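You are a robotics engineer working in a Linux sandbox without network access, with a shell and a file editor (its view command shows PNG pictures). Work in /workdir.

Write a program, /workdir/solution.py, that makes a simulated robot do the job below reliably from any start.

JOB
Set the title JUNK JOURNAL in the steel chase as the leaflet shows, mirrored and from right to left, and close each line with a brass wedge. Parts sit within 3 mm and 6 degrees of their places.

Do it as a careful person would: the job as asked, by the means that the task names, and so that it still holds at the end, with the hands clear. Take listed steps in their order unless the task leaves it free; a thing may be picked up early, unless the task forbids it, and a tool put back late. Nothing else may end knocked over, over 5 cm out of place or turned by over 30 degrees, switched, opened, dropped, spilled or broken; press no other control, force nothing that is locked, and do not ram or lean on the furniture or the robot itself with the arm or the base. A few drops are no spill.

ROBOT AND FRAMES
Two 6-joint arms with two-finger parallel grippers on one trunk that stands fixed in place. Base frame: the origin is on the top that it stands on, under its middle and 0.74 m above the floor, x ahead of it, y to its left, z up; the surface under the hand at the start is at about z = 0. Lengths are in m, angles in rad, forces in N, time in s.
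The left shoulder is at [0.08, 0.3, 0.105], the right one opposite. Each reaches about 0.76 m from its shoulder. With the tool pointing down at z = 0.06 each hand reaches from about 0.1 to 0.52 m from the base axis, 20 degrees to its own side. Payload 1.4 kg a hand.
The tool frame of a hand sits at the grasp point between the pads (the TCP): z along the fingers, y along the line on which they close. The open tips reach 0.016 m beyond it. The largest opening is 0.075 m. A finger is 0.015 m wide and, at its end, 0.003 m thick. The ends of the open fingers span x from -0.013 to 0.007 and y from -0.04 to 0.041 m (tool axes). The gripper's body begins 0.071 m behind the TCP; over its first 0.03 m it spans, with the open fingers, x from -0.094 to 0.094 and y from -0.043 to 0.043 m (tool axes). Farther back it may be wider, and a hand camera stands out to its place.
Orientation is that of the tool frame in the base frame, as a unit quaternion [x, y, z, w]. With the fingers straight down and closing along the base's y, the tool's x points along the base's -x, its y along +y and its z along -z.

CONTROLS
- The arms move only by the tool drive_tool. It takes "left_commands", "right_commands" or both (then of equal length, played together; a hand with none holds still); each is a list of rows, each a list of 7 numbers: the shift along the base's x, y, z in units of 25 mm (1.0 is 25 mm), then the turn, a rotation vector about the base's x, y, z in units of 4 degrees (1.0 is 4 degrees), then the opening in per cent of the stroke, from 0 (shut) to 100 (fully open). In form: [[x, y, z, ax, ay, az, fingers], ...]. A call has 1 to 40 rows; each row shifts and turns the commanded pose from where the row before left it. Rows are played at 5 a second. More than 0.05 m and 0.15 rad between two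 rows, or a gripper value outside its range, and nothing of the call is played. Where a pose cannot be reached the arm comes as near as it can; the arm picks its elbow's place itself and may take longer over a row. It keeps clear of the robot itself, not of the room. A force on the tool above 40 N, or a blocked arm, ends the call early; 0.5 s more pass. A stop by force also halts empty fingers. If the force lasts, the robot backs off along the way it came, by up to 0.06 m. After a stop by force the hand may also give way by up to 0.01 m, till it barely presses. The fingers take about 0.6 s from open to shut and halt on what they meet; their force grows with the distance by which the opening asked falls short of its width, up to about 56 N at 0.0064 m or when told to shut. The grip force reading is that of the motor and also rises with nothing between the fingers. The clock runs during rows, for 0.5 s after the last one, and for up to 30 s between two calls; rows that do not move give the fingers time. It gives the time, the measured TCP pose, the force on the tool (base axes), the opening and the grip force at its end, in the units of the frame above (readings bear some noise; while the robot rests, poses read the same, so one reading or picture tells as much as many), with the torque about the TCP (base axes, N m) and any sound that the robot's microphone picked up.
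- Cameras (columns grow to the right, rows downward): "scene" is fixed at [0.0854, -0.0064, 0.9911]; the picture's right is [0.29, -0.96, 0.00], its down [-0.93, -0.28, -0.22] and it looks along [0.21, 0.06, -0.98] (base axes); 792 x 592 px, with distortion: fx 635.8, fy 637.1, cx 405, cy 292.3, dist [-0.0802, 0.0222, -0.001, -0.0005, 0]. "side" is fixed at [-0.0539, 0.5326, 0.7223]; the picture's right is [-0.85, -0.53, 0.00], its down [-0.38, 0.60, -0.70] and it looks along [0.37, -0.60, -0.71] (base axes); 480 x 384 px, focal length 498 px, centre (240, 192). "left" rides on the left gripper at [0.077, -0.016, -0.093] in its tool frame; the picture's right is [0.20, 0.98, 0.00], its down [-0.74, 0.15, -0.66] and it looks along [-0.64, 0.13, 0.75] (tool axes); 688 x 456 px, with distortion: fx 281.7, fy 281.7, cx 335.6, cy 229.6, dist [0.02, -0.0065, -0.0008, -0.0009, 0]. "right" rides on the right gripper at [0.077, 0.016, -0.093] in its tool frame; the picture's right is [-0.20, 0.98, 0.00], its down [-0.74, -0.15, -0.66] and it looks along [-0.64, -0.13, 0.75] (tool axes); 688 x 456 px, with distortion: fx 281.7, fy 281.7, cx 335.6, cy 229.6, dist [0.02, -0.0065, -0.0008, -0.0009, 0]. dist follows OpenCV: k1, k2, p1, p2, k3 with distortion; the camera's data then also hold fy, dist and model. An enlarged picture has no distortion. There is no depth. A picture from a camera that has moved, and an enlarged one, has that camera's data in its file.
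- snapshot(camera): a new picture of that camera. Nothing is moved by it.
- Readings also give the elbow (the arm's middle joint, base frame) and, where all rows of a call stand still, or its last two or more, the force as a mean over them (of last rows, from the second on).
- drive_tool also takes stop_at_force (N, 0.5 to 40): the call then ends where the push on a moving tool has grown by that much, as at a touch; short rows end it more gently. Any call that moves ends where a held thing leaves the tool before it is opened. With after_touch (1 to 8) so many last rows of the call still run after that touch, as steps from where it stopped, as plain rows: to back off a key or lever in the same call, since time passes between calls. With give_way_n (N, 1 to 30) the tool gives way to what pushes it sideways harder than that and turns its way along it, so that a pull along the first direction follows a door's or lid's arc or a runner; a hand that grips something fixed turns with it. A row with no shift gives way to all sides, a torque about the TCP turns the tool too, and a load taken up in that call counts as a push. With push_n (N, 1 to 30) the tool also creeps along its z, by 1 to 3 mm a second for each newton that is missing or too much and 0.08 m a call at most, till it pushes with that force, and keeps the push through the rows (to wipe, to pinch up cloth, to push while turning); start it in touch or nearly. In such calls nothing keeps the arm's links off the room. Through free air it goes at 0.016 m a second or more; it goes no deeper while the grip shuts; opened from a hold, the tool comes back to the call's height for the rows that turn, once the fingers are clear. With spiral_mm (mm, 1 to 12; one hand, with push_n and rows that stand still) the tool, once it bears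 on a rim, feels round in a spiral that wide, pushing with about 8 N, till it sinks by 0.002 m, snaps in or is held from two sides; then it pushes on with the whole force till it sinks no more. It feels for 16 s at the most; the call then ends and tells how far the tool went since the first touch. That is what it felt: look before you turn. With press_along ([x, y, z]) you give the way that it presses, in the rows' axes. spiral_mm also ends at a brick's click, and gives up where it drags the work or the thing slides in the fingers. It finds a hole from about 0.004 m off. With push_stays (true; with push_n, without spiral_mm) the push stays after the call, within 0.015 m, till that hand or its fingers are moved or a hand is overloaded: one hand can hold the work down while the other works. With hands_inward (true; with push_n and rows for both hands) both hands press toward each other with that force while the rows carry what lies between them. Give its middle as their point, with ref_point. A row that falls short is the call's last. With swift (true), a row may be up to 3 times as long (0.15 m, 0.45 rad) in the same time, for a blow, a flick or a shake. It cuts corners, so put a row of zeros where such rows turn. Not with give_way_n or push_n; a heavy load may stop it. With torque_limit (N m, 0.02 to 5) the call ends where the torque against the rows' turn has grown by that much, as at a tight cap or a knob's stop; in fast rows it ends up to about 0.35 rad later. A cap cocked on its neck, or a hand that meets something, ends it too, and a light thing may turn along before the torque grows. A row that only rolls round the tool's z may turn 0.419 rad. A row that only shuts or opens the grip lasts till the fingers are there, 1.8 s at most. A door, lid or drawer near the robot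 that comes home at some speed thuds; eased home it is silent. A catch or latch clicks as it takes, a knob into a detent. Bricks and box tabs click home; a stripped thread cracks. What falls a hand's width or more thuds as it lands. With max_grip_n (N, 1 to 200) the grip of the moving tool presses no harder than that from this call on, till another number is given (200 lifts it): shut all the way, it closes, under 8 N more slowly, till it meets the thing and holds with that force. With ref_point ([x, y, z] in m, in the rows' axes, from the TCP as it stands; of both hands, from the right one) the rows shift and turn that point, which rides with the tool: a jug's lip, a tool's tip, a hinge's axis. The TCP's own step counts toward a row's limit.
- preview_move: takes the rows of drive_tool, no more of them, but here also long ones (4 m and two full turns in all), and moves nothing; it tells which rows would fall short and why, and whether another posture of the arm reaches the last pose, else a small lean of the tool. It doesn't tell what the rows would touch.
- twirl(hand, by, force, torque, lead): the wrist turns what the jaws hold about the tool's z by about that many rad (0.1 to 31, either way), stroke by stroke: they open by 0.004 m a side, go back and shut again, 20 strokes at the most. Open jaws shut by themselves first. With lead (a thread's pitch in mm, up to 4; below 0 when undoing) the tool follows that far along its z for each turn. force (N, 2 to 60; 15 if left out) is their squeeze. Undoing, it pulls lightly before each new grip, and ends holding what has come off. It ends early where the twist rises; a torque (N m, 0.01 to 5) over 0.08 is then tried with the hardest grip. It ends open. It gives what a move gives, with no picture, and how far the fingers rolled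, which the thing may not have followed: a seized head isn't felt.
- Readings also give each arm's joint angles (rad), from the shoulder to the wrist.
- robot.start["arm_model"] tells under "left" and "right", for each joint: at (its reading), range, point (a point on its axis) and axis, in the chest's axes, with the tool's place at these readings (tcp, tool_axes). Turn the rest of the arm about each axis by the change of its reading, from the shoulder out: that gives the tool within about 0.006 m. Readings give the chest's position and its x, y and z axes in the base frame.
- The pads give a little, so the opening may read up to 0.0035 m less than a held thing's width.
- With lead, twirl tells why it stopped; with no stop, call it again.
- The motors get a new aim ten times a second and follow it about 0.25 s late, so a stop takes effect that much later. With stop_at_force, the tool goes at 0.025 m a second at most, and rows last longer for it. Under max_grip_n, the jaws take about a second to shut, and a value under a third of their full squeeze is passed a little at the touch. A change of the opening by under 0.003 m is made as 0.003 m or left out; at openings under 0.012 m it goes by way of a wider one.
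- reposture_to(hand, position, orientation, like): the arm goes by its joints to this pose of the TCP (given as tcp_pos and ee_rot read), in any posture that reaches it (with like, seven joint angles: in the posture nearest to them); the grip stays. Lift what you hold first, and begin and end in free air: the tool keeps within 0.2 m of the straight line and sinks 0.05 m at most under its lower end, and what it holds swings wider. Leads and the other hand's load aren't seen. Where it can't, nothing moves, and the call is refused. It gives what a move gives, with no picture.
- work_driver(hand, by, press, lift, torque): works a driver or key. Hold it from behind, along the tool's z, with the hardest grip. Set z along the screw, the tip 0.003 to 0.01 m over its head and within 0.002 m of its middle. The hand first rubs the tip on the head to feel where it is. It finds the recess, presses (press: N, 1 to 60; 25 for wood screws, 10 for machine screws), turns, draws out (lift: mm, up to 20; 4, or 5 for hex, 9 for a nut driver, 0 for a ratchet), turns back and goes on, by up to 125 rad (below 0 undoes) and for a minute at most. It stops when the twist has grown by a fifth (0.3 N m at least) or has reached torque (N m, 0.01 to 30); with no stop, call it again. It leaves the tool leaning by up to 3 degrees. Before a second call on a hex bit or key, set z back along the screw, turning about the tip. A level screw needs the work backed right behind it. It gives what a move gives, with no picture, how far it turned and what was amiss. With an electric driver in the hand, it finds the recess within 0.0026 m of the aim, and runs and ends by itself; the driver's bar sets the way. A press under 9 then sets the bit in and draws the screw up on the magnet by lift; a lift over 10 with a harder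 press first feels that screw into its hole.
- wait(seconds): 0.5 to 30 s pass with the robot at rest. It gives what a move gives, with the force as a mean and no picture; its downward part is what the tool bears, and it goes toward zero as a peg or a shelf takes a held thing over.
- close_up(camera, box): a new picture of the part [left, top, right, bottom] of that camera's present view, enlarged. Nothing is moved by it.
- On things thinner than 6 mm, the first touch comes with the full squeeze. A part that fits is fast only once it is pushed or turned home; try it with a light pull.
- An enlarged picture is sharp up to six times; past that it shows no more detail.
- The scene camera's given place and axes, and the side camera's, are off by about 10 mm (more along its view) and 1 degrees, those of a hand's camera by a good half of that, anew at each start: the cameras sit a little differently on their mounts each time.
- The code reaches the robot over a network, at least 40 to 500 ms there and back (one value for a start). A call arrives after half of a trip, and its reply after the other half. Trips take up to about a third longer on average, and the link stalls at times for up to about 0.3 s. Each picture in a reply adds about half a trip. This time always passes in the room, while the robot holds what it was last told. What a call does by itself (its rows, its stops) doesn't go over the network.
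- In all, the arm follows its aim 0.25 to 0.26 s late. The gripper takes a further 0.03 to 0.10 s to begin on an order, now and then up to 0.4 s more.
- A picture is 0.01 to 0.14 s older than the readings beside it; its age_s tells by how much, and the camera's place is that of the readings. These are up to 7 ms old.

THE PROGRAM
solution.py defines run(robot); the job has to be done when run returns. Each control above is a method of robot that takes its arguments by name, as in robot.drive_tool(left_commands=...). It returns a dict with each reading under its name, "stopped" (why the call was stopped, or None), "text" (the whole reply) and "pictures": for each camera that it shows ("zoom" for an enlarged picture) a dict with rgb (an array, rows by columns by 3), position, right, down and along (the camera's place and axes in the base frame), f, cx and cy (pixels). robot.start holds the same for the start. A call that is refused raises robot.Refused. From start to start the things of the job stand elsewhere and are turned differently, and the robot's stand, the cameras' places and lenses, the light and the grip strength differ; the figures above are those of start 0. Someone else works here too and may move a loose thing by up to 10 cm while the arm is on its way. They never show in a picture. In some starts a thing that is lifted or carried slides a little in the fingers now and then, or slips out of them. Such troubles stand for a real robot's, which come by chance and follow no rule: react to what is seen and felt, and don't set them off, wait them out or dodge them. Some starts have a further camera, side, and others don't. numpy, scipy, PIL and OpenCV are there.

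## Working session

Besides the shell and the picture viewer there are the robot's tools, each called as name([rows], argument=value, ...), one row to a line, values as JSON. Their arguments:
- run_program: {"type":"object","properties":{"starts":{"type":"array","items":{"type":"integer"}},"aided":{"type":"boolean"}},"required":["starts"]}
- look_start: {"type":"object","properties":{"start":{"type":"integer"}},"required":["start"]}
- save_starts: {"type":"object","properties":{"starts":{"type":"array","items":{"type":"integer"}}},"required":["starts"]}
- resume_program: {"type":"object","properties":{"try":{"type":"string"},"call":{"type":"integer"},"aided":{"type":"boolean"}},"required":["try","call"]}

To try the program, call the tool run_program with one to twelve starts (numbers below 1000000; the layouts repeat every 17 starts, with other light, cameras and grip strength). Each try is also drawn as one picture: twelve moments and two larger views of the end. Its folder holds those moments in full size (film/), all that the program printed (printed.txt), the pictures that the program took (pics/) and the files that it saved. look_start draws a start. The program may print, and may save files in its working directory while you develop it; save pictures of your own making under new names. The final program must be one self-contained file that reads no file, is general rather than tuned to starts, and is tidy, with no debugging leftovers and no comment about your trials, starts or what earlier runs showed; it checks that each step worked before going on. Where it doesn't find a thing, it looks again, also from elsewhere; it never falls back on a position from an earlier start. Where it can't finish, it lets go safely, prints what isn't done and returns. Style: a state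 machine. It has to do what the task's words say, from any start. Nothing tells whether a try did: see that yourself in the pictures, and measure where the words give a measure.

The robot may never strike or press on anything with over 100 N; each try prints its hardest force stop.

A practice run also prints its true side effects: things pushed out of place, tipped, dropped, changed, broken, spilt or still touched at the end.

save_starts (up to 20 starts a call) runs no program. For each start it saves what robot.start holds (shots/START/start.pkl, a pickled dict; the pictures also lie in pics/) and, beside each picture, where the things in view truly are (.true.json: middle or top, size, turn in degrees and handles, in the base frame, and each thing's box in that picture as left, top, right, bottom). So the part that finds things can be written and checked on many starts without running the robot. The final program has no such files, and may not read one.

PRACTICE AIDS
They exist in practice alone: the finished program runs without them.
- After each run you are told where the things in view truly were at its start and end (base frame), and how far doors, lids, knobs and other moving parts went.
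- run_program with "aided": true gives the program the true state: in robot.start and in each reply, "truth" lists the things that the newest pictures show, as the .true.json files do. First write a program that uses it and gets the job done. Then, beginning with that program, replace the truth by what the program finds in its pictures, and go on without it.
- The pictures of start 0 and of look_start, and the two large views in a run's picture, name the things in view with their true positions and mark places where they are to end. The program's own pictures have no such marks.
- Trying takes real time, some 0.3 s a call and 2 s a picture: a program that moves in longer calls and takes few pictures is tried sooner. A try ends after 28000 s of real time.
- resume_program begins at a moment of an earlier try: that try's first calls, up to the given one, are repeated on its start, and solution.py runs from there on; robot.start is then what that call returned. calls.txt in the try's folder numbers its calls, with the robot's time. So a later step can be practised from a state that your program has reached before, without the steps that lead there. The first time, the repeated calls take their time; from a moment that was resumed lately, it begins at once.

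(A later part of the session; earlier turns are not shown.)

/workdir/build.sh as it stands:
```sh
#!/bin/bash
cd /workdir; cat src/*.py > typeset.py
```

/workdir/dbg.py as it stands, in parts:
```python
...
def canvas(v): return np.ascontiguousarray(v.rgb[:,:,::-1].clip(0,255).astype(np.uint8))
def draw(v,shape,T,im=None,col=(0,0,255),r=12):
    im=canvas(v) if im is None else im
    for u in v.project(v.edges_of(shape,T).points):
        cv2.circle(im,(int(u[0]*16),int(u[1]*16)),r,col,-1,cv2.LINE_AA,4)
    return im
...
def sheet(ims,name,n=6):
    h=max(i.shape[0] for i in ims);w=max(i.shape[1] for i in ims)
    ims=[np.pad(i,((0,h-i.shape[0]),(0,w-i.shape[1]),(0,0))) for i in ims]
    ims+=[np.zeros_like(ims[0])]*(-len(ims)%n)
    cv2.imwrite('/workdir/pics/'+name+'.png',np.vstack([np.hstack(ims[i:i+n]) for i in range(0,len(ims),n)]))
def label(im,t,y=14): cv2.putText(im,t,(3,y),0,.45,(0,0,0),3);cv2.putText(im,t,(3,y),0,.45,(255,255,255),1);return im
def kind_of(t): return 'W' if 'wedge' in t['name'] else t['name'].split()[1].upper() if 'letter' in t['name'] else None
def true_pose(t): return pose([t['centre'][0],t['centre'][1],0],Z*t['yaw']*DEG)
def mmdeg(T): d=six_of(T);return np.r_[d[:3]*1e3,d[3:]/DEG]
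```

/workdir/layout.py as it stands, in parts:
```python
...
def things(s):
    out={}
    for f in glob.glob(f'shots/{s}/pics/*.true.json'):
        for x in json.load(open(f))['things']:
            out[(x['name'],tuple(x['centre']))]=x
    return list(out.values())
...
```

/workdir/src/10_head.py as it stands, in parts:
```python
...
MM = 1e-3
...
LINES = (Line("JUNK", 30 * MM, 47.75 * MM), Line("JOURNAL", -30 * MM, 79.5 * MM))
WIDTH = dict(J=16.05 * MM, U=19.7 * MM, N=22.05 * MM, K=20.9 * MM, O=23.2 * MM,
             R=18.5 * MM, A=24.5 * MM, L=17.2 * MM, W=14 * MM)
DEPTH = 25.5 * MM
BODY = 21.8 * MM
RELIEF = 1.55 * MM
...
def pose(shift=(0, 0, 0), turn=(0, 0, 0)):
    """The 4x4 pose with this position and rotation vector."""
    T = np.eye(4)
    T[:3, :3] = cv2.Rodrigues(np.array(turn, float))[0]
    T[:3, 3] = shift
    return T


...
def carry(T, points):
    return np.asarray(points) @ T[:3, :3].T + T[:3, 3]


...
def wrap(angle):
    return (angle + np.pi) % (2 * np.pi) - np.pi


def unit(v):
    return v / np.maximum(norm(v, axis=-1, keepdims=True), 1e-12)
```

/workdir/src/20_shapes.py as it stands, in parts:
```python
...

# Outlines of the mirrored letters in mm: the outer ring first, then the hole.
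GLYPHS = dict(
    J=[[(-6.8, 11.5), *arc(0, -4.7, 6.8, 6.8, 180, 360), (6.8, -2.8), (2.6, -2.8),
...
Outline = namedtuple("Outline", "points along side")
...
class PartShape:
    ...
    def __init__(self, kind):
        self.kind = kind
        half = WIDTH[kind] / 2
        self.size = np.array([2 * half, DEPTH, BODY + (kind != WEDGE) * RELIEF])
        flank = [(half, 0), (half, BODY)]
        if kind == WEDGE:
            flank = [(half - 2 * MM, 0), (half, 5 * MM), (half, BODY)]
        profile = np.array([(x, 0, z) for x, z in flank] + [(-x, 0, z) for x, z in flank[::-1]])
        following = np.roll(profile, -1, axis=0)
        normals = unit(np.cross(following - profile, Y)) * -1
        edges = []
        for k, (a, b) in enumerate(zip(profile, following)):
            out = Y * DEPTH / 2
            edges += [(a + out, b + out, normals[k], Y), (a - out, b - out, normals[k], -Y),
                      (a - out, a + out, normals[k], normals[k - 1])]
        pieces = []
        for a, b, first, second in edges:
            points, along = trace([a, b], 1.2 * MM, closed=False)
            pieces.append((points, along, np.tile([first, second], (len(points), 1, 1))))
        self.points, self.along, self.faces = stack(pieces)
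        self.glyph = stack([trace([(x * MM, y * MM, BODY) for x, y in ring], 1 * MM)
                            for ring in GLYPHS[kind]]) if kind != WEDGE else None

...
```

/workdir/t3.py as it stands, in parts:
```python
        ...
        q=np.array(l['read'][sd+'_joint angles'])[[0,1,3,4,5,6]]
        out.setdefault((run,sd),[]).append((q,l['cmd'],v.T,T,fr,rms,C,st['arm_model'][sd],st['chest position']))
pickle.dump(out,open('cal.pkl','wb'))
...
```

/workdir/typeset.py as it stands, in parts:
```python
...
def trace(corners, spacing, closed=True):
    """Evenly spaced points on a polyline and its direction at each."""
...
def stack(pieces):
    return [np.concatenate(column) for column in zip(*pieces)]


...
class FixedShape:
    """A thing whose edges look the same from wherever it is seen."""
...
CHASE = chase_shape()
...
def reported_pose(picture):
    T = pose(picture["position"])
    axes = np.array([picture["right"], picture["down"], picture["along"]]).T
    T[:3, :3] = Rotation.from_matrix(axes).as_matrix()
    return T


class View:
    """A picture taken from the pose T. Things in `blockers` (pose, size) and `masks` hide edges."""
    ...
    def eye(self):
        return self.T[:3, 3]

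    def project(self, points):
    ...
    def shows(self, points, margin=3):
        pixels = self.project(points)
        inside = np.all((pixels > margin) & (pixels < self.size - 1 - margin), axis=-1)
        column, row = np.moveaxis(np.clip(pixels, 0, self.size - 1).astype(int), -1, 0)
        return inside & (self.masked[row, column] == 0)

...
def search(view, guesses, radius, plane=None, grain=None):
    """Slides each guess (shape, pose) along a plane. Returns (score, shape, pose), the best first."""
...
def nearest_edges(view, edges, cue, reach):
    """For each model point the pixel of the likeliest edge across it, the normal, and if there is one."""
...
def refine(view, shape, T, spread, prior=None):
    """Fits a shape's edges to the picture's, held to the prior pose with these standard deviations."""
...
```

```bash
cd /workdir && python3 - <<'E'
s=open('src/10_head.py').read()
s=s.replace("""WIDTH = dict(J=16.05 * MM, U=19.7 * MM, N=22.05 * MM, K=20.9 * MM, O=23.2 * MM,
             R=18.5 * MM, A=24.5 * MM, L=17.2 * MM, W=14 * MM)
DEPTH = 25.5 * MM
BODY = 21.8 * MM""","""WIDTH = dict(J=15.95 * MM, U=19.55 * MM, N=21.9 * MM, K=20.75 * MM, O=23.05 * MM,
             R=18.35 * MM, A=24.35 * MM, L=17.1 * MM, W=14 * MM)
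DEPTH = 25.35 * MM
BODY = 21.7 * MM""")
open('src/10_head.py','w').write(s)
s=open('src/20_shapes.py').read()
s=s.replace("# Outlines of the mirrored letters in mm: the outer ring first, then the hole.\n","# Outlines of the mirrored letters, 23 units high: the outer ring first, then the hole.\nGLYPH_UNIT = 0.993 * MM\n").replace("(x * MM, y * MM, BODY) for x, y in ring], 1 * MM)","(x * GLYPH_UNIT, y * GLYPH_UNIT, BODY) for x, y in ring], MM)")
open('src/20_shapes.py','w').write(s)
E
./build.sh; cat > f2.py <<'E'
from dbg import *
import pickle
from scipy.optimize import least_squares
st,L=pickle.load(open('runs/005_start5/log.pkl','rb'))
M0={'right':pose([.0774,.0161,-.09285],np.radians([-29.5,-36.25,96.86])),'left':pose([.0774,-.0161,-.09285],np.radians([-34.36,-28.0,74.73]))}
# (picture, finger sign, feature, pixel)
obs=[(3,-1,0,211,266),(3,-1,1,231,322),(3,-1,2,133,400),(3,1,0,449,223),(3,1,2,536,335),(7,1,0,327,243),(7,-1,2,277,378),(7,1,2,384,358),
(16,-1,0,159,222),(16,-1,2,57,347),(16,1,0,425,269),(16,1,1,403,332),(16,1,2,511,415),(20,1,0,295,243),(20,-1,2,230,376),(20,1,2,351,394)]
V={i:View(L[i]['pic'],np.eye(4)) for i in range(21)}
def pt(F,sg,o): return F*[1,sg,1]+[0,sg*o/2,0]
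def res(x):
    F=[np.array([.003,0,.016]),np.array([x[12],0,x[13]]),x[14:17]];r=[]
    for i,sg,k,u,w in obs:
        sd=L[i]['side'];v=V[i];v.T=pose(x[:3] if sd=='right' else x[6:9])@M0[sd]@pose(turn=x[3:6] if sd=='right' else x[9:12])
        r.append(v.project(pt(F[k],sg,L[i]['read'][sd+'_opening']))-[u,w])
    return np.r_[np.ravel(r),x[:12]/np.tile([.01]*3+[.008]*3,2)]
f=least_squares(res,np.r_[np.zeros(12),-.005,.016,.006,.006,0],x_scale=.01);x=f.x;print(x*1e3,f.fun)
# parametric silhouette
names='a0 b0 bz0 c0y c1x c1y c1z c2x c2y c2z b2x a2x'.split()
p0=np.r_[x[:12],x[12],x[13],.0028,x[14:17],.022,.022,-.04,-.025,.022]
def lines(p):
    A0=np.array([.003,0,.016]);B0=np.array([p[12],0,p[13]]);C0=np.array([.0033,p[14],.015]);C1=p[15:18];C2=p[18:21];B2=np.array([p[21],0,-.04]);A2=np.array([p[22],0,-.04])
    return A0,B0,C0,C1,C2,B2,A2
def model(p,i):
    sd=L[i]['side'];o=L[i]['read'][sd+'_opening'];v=V[i];k=0 if sd=='right' else 6
    v.T=pose(p[k:k+3])@M0[sd]@pose(turn=p[k+3:k+6]);A0,B0,C0,C1,C2,B2,A2=lines(p);P=[];D=[];S=[]
    for sg in (-1,1):
        segs=[(C0,C1,1,8),(C1,C2,1,16),(A0,(A0+C0)/2+[0,0,.0005],0,2)]
        if o>.01: segs+=[(A0,B0,-1,5),(B0,B2,-1,16)] if o/2>sg*v.eye[1]+.004 else []
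        for a,b,side,n in segs:
            a=pt(a,sg,o);b=pt(b,sg,o);t=(np.arange(n)+.5)/n;P.append(a+t[:,None]*(b-a));D.append(np.tile(unit(b-a),(n,1)));S.append(np.tile([0,sg*side,0] if side else [0,0,1],(n,1)))
    return Outline(np.vstack(P),np.vstack(D),np.vstack(S).astype(float))
I=[0,1,2,3,4,5,6,7,13,14,15,16,17,18,19,20];p=p0.copy()
for reach in (30,20,12,8,5,3,3):
    C={}
    for i in I:
        e=model(p,i);tg,n,fd=nearest_edges(V[i],e,'brightness',reach);C[i]=(tg,n,fd&V[i].shows(e.points))
    def r2(p): return np.r_[np.concatenate([(lambda e:np.sum((V[i].project(e.points)-C[i][0])*C[i][1],1)*C[i][2])(model(p,i)) for i in I]),(p-p0)/np.r_[np.tile([.01]*3+[.008]*3,2),[.004]*6,.02,.02,.001,.02,.02]]
    f=least_squares(r2,p,x_scale=.01,loss='cauchy',f_scale=reach/4);p=f.x;print(reach,np.median(abs(f.fun)))
print(p[:12]*1e3);print(np.array(lines(p))*1e3)
ims=[]
for i in (0,5,3,13,18,16):
    e=model(p,i);im=canvas(V[i])
    for u in V[i].project(e.points): cv2.circle(im,(int(u[0]*16),int(u[1]*16)),20,(0,0,255),-1,cv2.LINE_AA,4)
    ims.append(im)
sheet(ims,'a',3)
E
python3 f2.py
```

```text
[ -0.67  -4.06  -4.23  -1.36  22.5    7.    -7.58   7.03   5.72   5.64  -3.12   1.3   -8.17  16.74   5.8    6.26 -13.59] [-0.98 -0.92 -0.1   1.02  0.69  0.33  1.55 -0.94 -1.15 -0.54  1.59  0.88 -1.04 -1.03 -0.19  1.26  0.19 -0.15  0.22  0.84 -0.12 -1.47 -0.09 -0.94  0.07  2.35 -0.58  2.1
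 -0.39 -1.76  0.58 -1.08 -0.07 -0.41 -0.42 -0.17  2.81  0.88 -0.76  0.7   0.57  0.7  -0.39  0.16]
30 0.8790111924842168Traceback (most recent call last):
  File "/workdir/f2.py", line 39, in <module>
    f=least_squares(r2,p,x_scale=.01,loss='cauchy',f_scale=reach/4);p=f.x;print(reach,np.median(abs(f.fun)))
    return func(*args, **kwargs)
    result = trf(vector_fun.fun, vector_fun.jac, x0, f0, J0, lb, ub, ftol, xtol,
                 gtol, max_nfev, x_scale, loss_function, tr_solver,
                 tr_options.copy(), verbose, callback=callback_wrapped)
    return trf_no_bounds(
        fun, jac, x0, f0, J0, ftol, xtol, gtol, max_nfev, x_scale,
        loss_function, tr_solver, tr_options, verbose, callback=callback)
    f_new = fun(x_new)
    self._update_fun()
    ~~~~~~~~~~~~~~~~^^
    self.f = self.fun_wrapped(xp_copy(self.x))
             ~~~~~~~~~~~~~~~~^^^^^^^^^^^^^^^^^
    return np.atleast_1d(self.fun(x))
                         ~~~~~~~~^^^
    return self.f(x, *self.args, **self.kwargs)
           ~~~~~~^^^^^^^^^^^^^^^^^^^^^^^^^^^^^^
  File "/workdir/f2.py", line 38, in r2
    def r2(p): return np.r_[np.concatenate([(lambda e:np.sum((V[i].project(e.points)-C[i][0])*C[i][1],1)*C[i][2])(model(p,i)) for i in I]),(p-p0)/np.r_[np.tile([.01]*3+[.008]*3,2),[.004]*6,.02,.02,.001,.02,.02]]
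                                            ~~~~~~~~~~~~~~~~~~~~~~~~~~~~~~~~~~~~~~~~~~~~~~~~~~~~~~~~~~~~~~~~~~~~~^^^^^^^^^^^^
  File "/workdir/f2.py", line 38, in <lambda>
    def r2(p): return np.r_[np.concatenate([(lambda e:np.sum((V[i].project(e.points)-C[i][0])*C[i][1],1)*C[i][2])(model(p,i)) for i in I]),(p-p0)/np.r_[np.tile([.01]*3+[.008]*3,2),[.004]*6,.02,.02,.001,.02,.02]]
                                                              ~~~~~~~~~~~~~~~~~~~~~~^~~~~~~~
ValueError: operands could not be broadcast together with shapes (94,2) (73,2) 
```

View /workdir/pics/a.png

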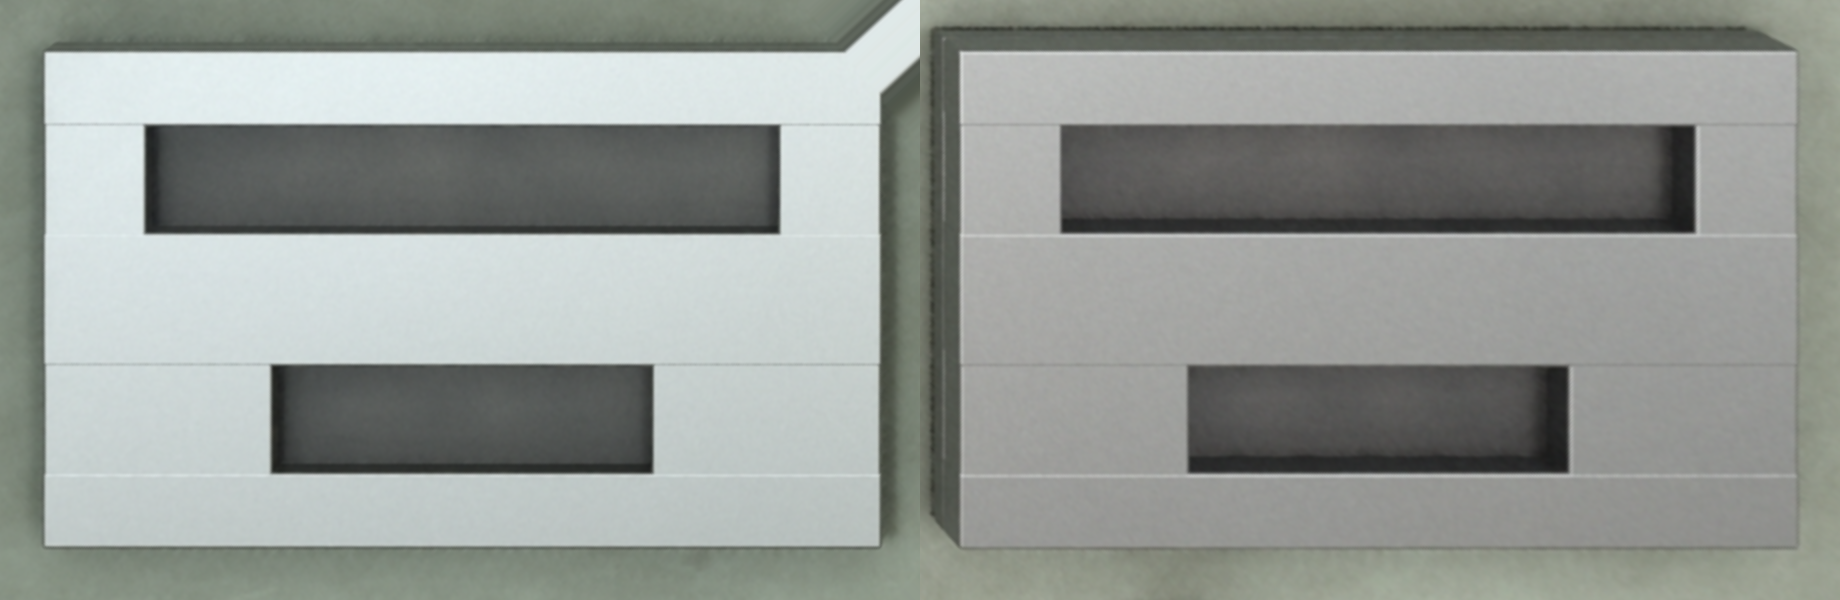

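```bash
cd /workdir && sed -i "s/o\/2>sg\*v.eye\[1\]+.004/o\/2>sg*(.012 if sd=='right' else -.009)+.008/" f2.py && python3 f2.py
```

```text
[ -0.67  -4.06  -4.23  -1.36  22.5    7.    -7.58   7.03   5.72   5.64  -3.12   1.3   -8.17  16.74   5.8    6.26 -13.59] [-0.98 -0.92 -0.1   1.02  0.69  0.33  1.55 -0.94 -1.15 -0.54  1.59  0.88 -1.04 -1.03 -0.19  1.26  0.19 -0.15  0.22  0.84 -0.12 -1.47 -0.09 -0.94  0.07  2.35 -0.58  2.1
 -0.39 -1.76  0.58 -1.08 -0.07 -0.41 -0.42 -0.17  2.81  0.88 -0.76  0.7   0.57  0.7  -0.39  0.16]
30 0.9509821441865096
20 0.48573768783304616
12 0.5560829991207639
8 0.11541633911972944
5 0.2986052211111617
3 0.24405265585153157
3 0.19317916748435227
[-0.19 -2.49 -5.95  0.99 12.16  8.49 -6.38  6.27  5.93 -4.2   0.96  0.78]
[[  3.     0.    16.  ]
 [ -9.8    0.    16.66]
 [  3.3    2.77  15.  ]
 [  3.97   8.14 -15.61]
 [ 21.96  10.38 -40.  ]
 [-46.12   0.   -40.  ]
 [ 22.     0.   -40.  ]]
```

View /workdir/pics/a.png

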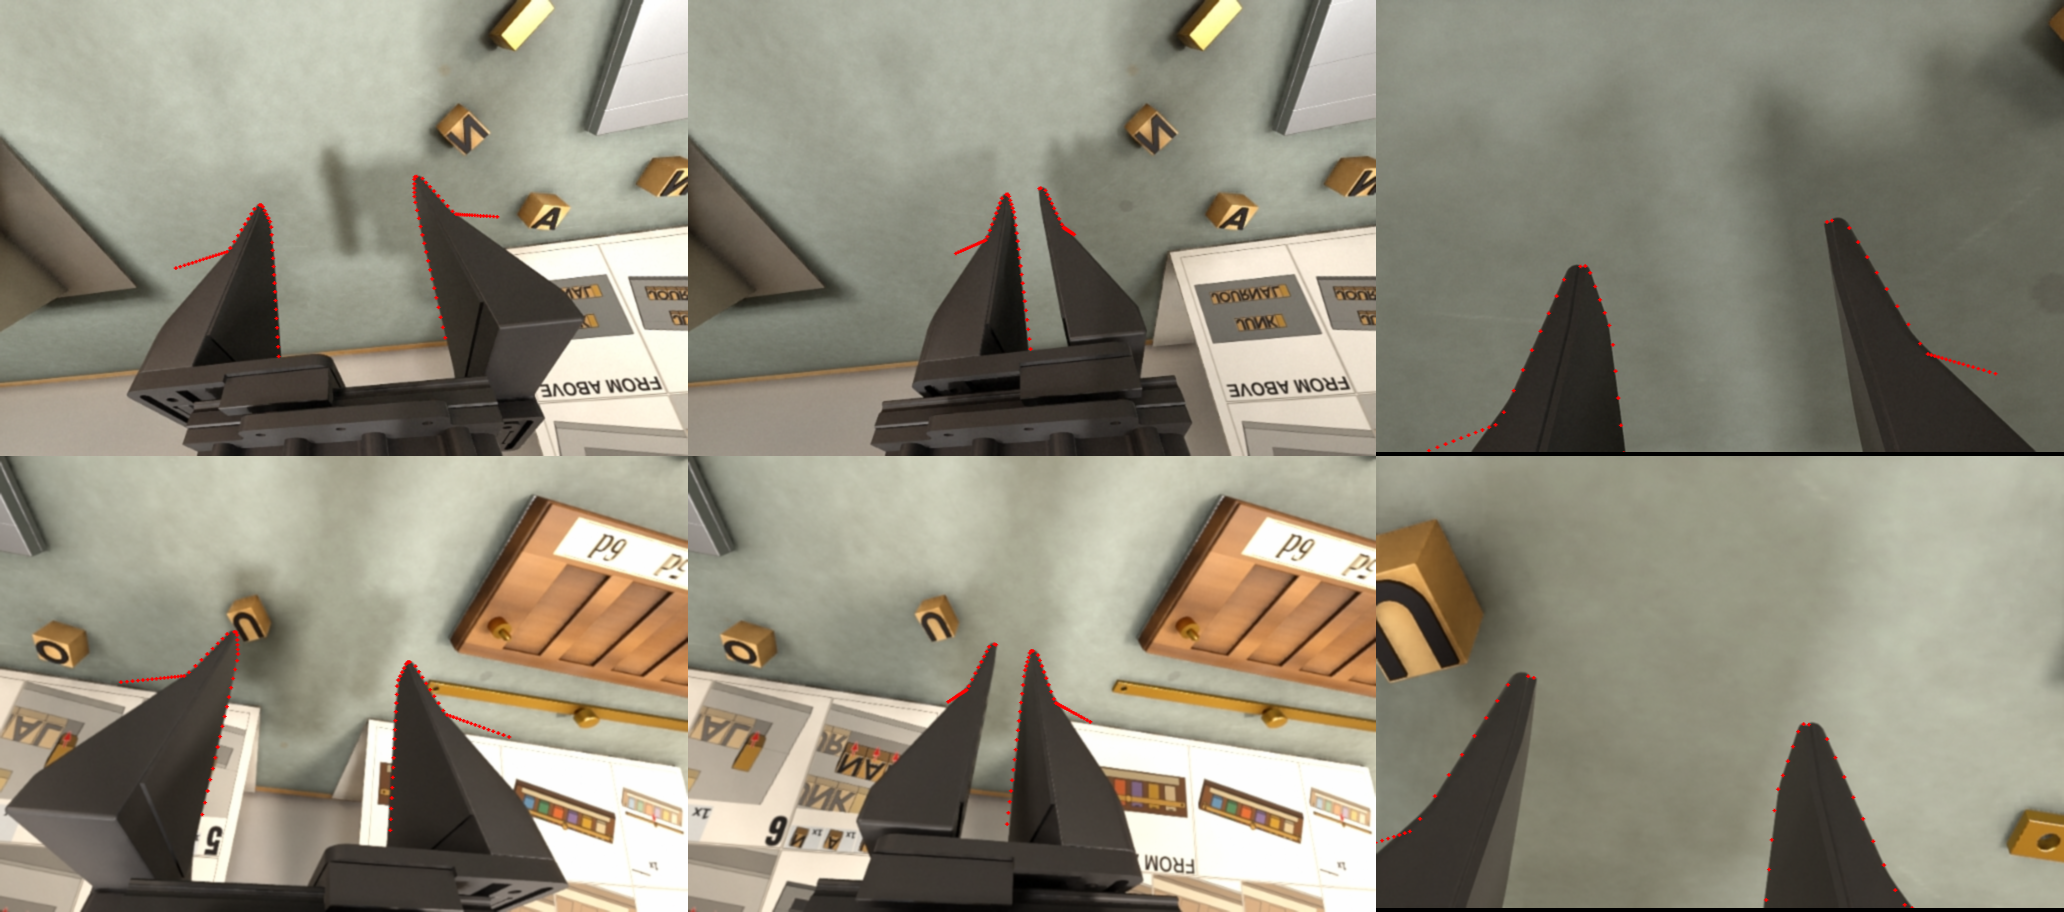

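```bash
cd /workdir && cat > f3.py <<'E'
exec(open('f2.py').read().split('# (picture')[0])
V={i:View(L[i]['pic'],pose([-.0002,-.0025,-.006])@M0['right']@pose(turn=[.001,.012,.0085])) for i in range(8)}
def pt(F,sg,o): return F*[1,sg,1]+[0,sg*o/2,0]
for nm,sg,a,b in [('outer base',1,(584,320),(457,332)),('inner near',1,(499,328),(381,335)),('kink2',1,(570,298),(450,305)),('kink1',1,(447,208),(372,226)),('L kink2',-1,(165,325),(245,320)),('L base',-1,(127,395),(223,383)),('slit R',1,(481,303),(376,319)),('slit L',-1,(209,334),(297,324)),('tip',1,(416,177),(352,188)),('tipL',-1,(263,206),(320,196))]:
    f=least_squares(lambda F:np.r_[V[0].project(pt(F,sg,.075))-a,V[5].project(pt(F,sg,.0149))-b],[0,0,0],x_scale=.01);print(nm,f.x*1e3,f.fun)
E
python3 f3.py; python3 - <<'E'
import cv2,pickle,numpy as np
ims=[]
for s,b in ((0,(200,40,340,180)),(6,None),(12,None)):
    pass
import glob
im=cv2.imread('/workdir/runs/005_start5/film.png');print(im.shape)
E
ls runs/005_start5/film
```

```text
outer base [  3.43  23.91 -61.51] [-0.1  -0.91  0.11  0.96]
inner near [  3.79   4.34 -60.8 ] [-0.33 -3.    0.36  3.16]
kink2 [  4.44  24.24 -54.98] [-0.43 -3.58  0.46  3.77]
kink1 [  1.84   7.12 -10.72] [ 0.44  2.66 -0.46 -2.75]
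L kink2 [ -2.42  26.67 -44.26] [ 0.4   2.92 -0.38 -2.83]
L base [ -0.13  26.63 -66.61] [-0.08 -0.75  0.08  0.72]
slit R [  1.07   3.54 -52.79] [ 0.18  1.53 -0.2  -1.6 ]
slit L [ -0.46   6.66 -50.48] [ 0.09  0.7  -0.09 -0.68]
tip [ 3.1   0.86 15.45] [-0.06 -0.35  0.07  0.36]
tipL [-0.07  0.86 18.84] [ 0.02  0.13 -0.02 -0.13]
(1000, 1280, 3)
00_0s.png
01_6s.png
02_13s.png
03_19s.png
04_24s.png
05_30s.png
06_30s.png
07_36s.png
08_42s.png
09_51s.png
10_57s.png
11_62s.png
```

```bash
cd /workdir && sed -i 's/x\[14:17\],.022,.022,-.04,-.025,.022\]/.003,.007,-.013,.003,.0205,-.043,-.046,.003]/' f2.py && python3 f2.py | tail -9
```

```text
3 0.13039864595823406
[-0.2  -1.13 -6.32  0.85  2.42  5.96 -6.8   5.42  4.93  1.95  8.63  1.67]
[[  3.     0.    16.  ]
 [ -9.91   0.    15.43]
 [  3.3    2.99  15.  ]
 [  3.48   7.6  -11.48]
 [  3.44  20.71 -43.  ]
 [-46.48   0.   -40.  ]
 [  3.     0.   -40.  ]]
```

```bash
cd /workdir
python3 - <<'E'
import pickle,cv2,numpy as np
ims=[]
for s in (0,3,8,6):
    d=pickle.load(open(f'shots/{s}/start.pkl','rb'))
    ims.append(np.hstack([d['pictures']['scene']['rgb'],cv2.resize(d['pictures']['side']['rgb'],(740,592),interpolation=cv2.INTER_CUBIC)]))
cv2.imwrite('pics/a.png',np.vstack(ims[:3])[:,:,::-1])
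E
```

```text
(no output)
```

View /workdir/pics/a.png

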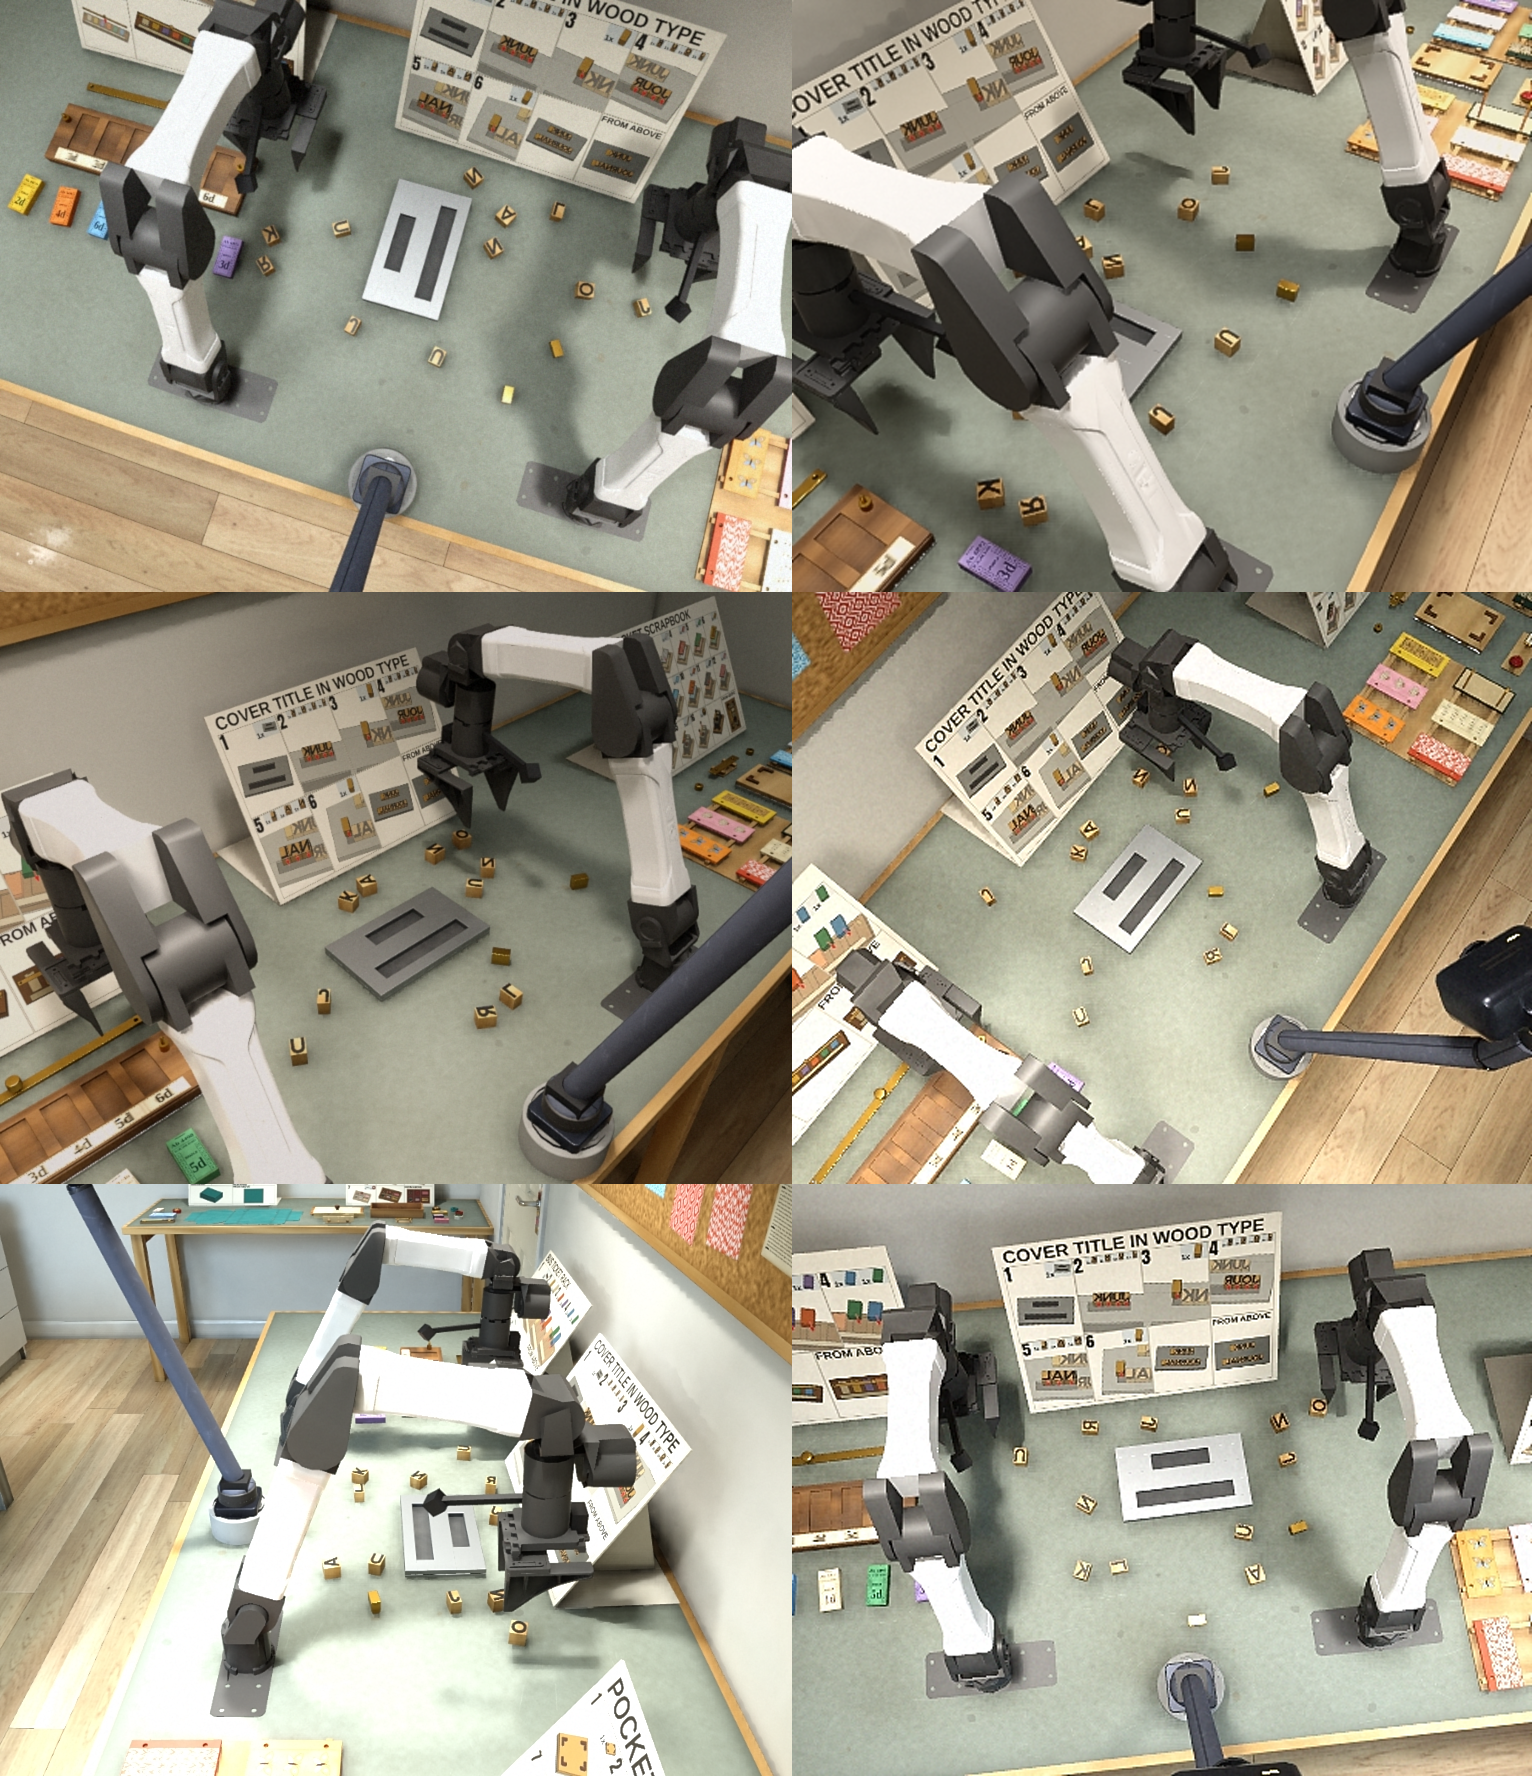

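```bash
cd /workdir && cat > l1.py <<'E'
from dbg import *
import pickle,layout
from scipy.optimize import least_squares
def cams(s):
    d=pickle.load(open(f'shots/{s}/start.pkl','rb'));T0=true_pose([x for x in layout.things(s) if 'chase' in x['name']][0]);o={}
    for c in ('scene','side'):
        p=d['pictures'][c];v=View(p,reported_pose(p));R=search(v,[(CHASE,T0)],.06);m=refine(v,CHASE,R[0][2],[.02,.02,.02,.005,.005,.01])
        v.T=pose(T0[:3,3]-m.T[:3,3])@v.T;o[c]=v
    return o
def tri(V,a,b,row):
    a=np.array(a)-[0,592*row];b=(np.array(b)-[792,592*row])/1.5417
    f=least_squares(lambda P:np.r_[V['scene'].project(P)-a,V['side'].project(P)-b],[.5,0,.1]);print(np.round(f.x*1e3),f.fun)
V=cams(8)
for a,b in (((598,1333),(991,1247)),((683,1462),(1281,1212)),((548,1600),(1277,1378))): tri(V,a,b,2)
V=cams(3)
for a,b in (((204,715),(910,748)),((276,901),(1022,866))): tri(V,a,b,1)
for s in (3,8,0,6,12):
  print(s,[(kind_of(t),t['centre'][:2],t['yaw']) for t in layout.things(s) if kind_of(t) and t['centre'][0]>.45])
E
python3 l1.py
```

```text
[625. 223. 263.] [ 0.07 -0.04  0.    0.1 ]
[ 639. -202.  250.] [ 2.23 -1.21  0.15  4.35]
[ 481. -206.   17.] [ 0.87 -0.34  0.28  1.64]
[699.  -6. 268.] [-2.83  0.35  4.21 -1.9 ]
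[540.   2.  23.] [ 0.92 -0.11 -1.55  0.6 ]
3 [('K', [0.477, -0.084], 111.0), ('J', [0.556, 0.072], 72.0), ('O', [0.475, -0.333], 75.0), ('N', [0.476, -0.269], -178.0), ('A', [0.488, -0.13], -14.0)]
8 []
0 [('N', [0.503, 0.004], 144.0), ('A', [0.455, -0.064], 63.0), ('L', [0.488, -0.143], 89.0)]
6 [('N', [0.466, -0.2], -5.0)]
12 [('N', [0.454, -0.255], -174.0), ('K', [0.463, -0.162], 47.0), ('O', [0.49, -0.02], 164.0), ('U', [0.487, 0.093], 77.0), ('N', [0.499, -0.079], -123.0), ('L', [0.506, 0.249], -75.0)]
```

```bash
cd /workdir
cat > src/40_chain.py <<'E'

# ---------------------------------------------------------------- the arm's geometry

JOINTS = [0, 1, 3, 4, 5, 6]

# The hand in its tool frame. A finger is a flat plate with a chisel tip; it widens toward -x, and
# the camera looks at it from +x. Its y is counted from the pad.
PAD = np.array([(3, 0, 16), (-10, 0, 15.5), (-46.5, 0, -40), (3, 0, -40)]) * MM
FINGER_BACK = np.array([(3.3, 3, 15), (3.5, 7.6, -11.5), (3.4, 20.7, -43)]) * MM
FINGER_ROOT = np.array([(4, 0, -66), (4, 26, -66), (4, 26, -53), (-60, 26, -66), (-60, 0, -66)]) * MM
HAND_BODY = np.array([(-92, 45, -71), (-92, -45, -71), (5, 50, -66), (5, -50, -66), (92, 28, -85),
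                      (92, -28, -85), (80, 28, -78), (80, -28, -78), (45, 0, -88), (-44, 0, -160)]) * MM
FULL_OPENING = 75 * MM


def both_fingers(points, opening):
    return [(points + Y * opening / 2) * [1, sign, 1] for sign in (1, -1)]


def finger_shape():
    """The outline of the fully open fingers as their camera sees it."""
    pieces = []
    for corners, bright, spacing in ((PAD[:3], -Y, 2.5 * MM), (FINGER_BACK, Y, 2 * MM),
                                     ([PAD[0], PAD[0] + Y * 2.4 * MM], Z, 0.4 * MM)):
        for finger, sign in zip(both_fingers(np.array(corners), FULL_OPENING), (1, -1)):
            points, along = trace(finger, spacing, closed=False)
            pieces.append((points, along, np.tile(bright * [1, sign, 1], (len(points), 1))))
    return FixedShape(Outline(*stack(pieces)), 1 * MM, 0)


FINGERS = finger_shape()


def turned(axis, angle):
    return cv2.Rodrigues(axis * angle)[0]


def cross(a, b):
    return np.array([a[1] * b[2] - a[2] * b[1], a[2] * b[0] - a[0] * b[2], a[0] * b[1] - a[1] * b[0]])


def angle_about(axis, u, v):
    return np.arctan2(axis @ cross(u, v), u @ v - (axis @ u) * (axis @ v))


class Chain:
    """Kinematics of an arm: a swivel, three parallel hinges, and two wrist axes that meet."""

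    def __init__(self, model, chest):
        self.home = np.array(model["at"])[JOINTS]
        self.low, self.high = np.array(model["range"])[JOINTS].T
        self.points = np.array(model["point"])[JOINTS] + chest
        self.axes = unit(np.array(model["axis"], float)[JOINTS])
        self.tool = pose(np.array(model["tcp"]) + chest)
        self.tool[:3, :3] = Rotation.from_matrix(np.array(model["tool_axes"]).T).as_matrix()
        self.wrist = self.points[5] + self.axes[5] * (self.axes[5] @ (self.points[4] - self.points[5]))
        self.wrist_in_tool = carry(inv(self.tool), self.wrist)

    def forward(self, joints):
        T = np.eye(4)
        for axis, point, angle in zip(self.axes, self.points, joints - self.home):
            step = pose(turn=axis * angle)
            step[:3, 3] = point - step[:3, :3] @ point
            T = T @ step
        return T @ self.tool

    def inverse(self, T):
        """The joint angles for a tool pose, limits aside; None if it is too far away."""
        swivel, hinge, _, _, bend, roll = self.axes
        foot, shoulder, elbow, knuckle = self.points[:4]
        wrist = carry(T, self.wrist_in_tool) - foot
        first = angle_about(swivel, self.wrist - foot, wrist)
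        back = turned(swivel, -first)
        wrist, rest = back @ wrist + foot, back @ T[:3, :3] @ self.tool[:3, :3].T
        pitch = angle_about(hinge, bend, cross(hinge, rest @ roll) * (bend @ cross(hinge, roll)))
        rest = turned(hinge, -pitch) @ rest
        fifth = angle_about(bend, roll, rest @ roll)
        sixth = angle_about(roll, bend, turned(bend, -fifth) @ rest @ bend)
        span = wrist - turned(hinge, pitch) @ (self.wrist - knuckle) - shoulder
        upper, fore = elbow - shoulder, knuckle - elbow
        cosine = (span @ span - upper @ upper - fore @ fore) / (2 * norm(upper) * norm(fore))
        if abs(cosine) > 0.98:
            return None
        bent = angle_about(hinge, upper, fore)
        third = np.copysign(np.arccos(cosine), bent) - bent
        second = angle_about(hinge, upper + turned(hinge, third) @ fore, span)
        joints = self.home + [first, second, third, pitch - second - third, fifth, sixth]
        middle = (self.low + self.high) / 2
        return middle + wrap(joints - middle)

    def slack(self, joints):
        return np.min(np.minimum(joints - self.low, self.high - joints))

E
./build.sh; cat > k1.py <<'E'
from dbg import *
import pickle,layout,time
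rng=np.random.default_rng(0)
for s in (0,9):
  d=pickle.load(open(f'shots/{s}/start.pkl','rb'))
  for sd in ('left','right'):
    c=Chain(d['arm_model'][sd],np.array(d['chest position']));e=[];t=time.time()
    for _ in range(300):
        q=np.array([rng.uniform(-1.6,1.6),rng.uniform(0,1.2),rng.uniform(.6,2),rng.uniform(.3,1.5),rng.uniform(1,2.1),rng.uniform(-2,2)])
        T=c.forward(q);q2=c.inverse(T);e.append(np.abs(mmdeg(inv(T)@c.forward(q2))).max() if q2 is not None else 99)
    print(s,sd,np.percentile(e,[50,95,100]),(time.time()-t)/300,c.wrist_in_tool*1e3,c.home)
ms={'left':[],'right':[]};ims=[]
for s in range(37):
  d=pickle.load(open(f'shots/{s}/start.pkl','rb'))
  for sd in ms:
    c=Chain(d['arm_model'][sd],np.array(d['chest position']));p=d['pictures'][sd]
    M=inv(c.tool)@reported_pose(p);v=View(p,M)
    plane=pose(Z*0)@M;plane[:3,3]=0
    ray=unit(-M[:3,3])
    R=search(v,[(FINGERS,pose(ray*k*MM)) for k in range(-16,17,2)],.016,plane)
    m=max([refine(v,FINGERS,T,[.006]*3+[.012]*3) for _,_,T in R[:3]],key=lambda m:m.support)
    ms[sd].append(np.r_[mmdeg(inv(M)@inv(m.T)@M)[3:],(inv(m.T)@M)[:3,3]*1e3-M[:3,3]*1e3,R[0][0],m.support])
    if m.support<.8: ims.append(label(draw(v,FINGERS,m.T,r=20),'%d %s %.2f'%(s,sd,m.support)));print(s,sd,ms[sd][-1])
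for sd in ms: a=np.array(ms[sd]);print(sd,'mean',a.mean(0),'sd',a.std(0),'max',abs(a).max(0),'min',a[:,6:].min(0))
if ims:sheet(ims[:6],'a',3)
E
python3 k1.py
```

```text
0 left [0.01 0.01 0.02] 0.0002847901980082194 [ -44.04    0.01 -166.27] [0.01 0.43 1.29 1.43 1.56 0.01]
0 right [0.01 0.02 0.02] 0.00028312206268310547 [ -44.     -0.07 -166.31] [0.01 0.44 1.28 1.42 1.56 0.01]
9 left [0.02 0.03 0.04] 0.0002776551246643066 [ -44.01    0.   -166.27] [0.01 0.43 1.3  1.42 1.57 0.01]
9 right [0.02 0.03 0.04] 0.0002828399340311686 [ -43.96   -0.04 -166.32] [-1.36  0.28  1.49  1.36  1.58 -1.36]
0 right [ 0.17 -0.19 -0.27 -9.14  5.56  5.03  0.81  0.78]
10 right [  0.     0.01  -0.01 -10.04   2.44   1.91   0.86   0.78]
15 left [  0.05   0.36  -0.02 -12.7   -2.68   6.13   0.74   0.72]
22 left [-0.16  0.52  0.58  0.09 -3.88 -4.49  0.78  0.75]
29 left [-0.67 -0.23 -0.11 -5.51 -1.06  5.26  0.83  0.78]
31 left [-0.04  0.55 -0.09 -5.61 -1.81  1.58  0.81  0.8 ]
32 left [ 0.38  0.41 -0.1  -2.73 -2.26 -6.99  0.75  0.75]
left mean [ 0.17  0.23 -0.02 -4.01  0.12  0.55  0.83  0.86] sd [0.32 0.22 0.36 5.67 3.05 5.2  0.05 0.05] max [ 0.71  0.86  0.98 17.92 10.44 11.97  0.88  0.97] min [0.68 0.72]
right mean [ 0.1  -0.25  0.05 -2.62  1.16 -0.54  0.85  0.85] sd [0.33 0.23 0.32 6.08 3.31 5.33 0.03 0.03] max [ 0.79  0.8   0.66 14.92  8.77 12.51  0.88  0.93] min [0.74 0.78]
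```

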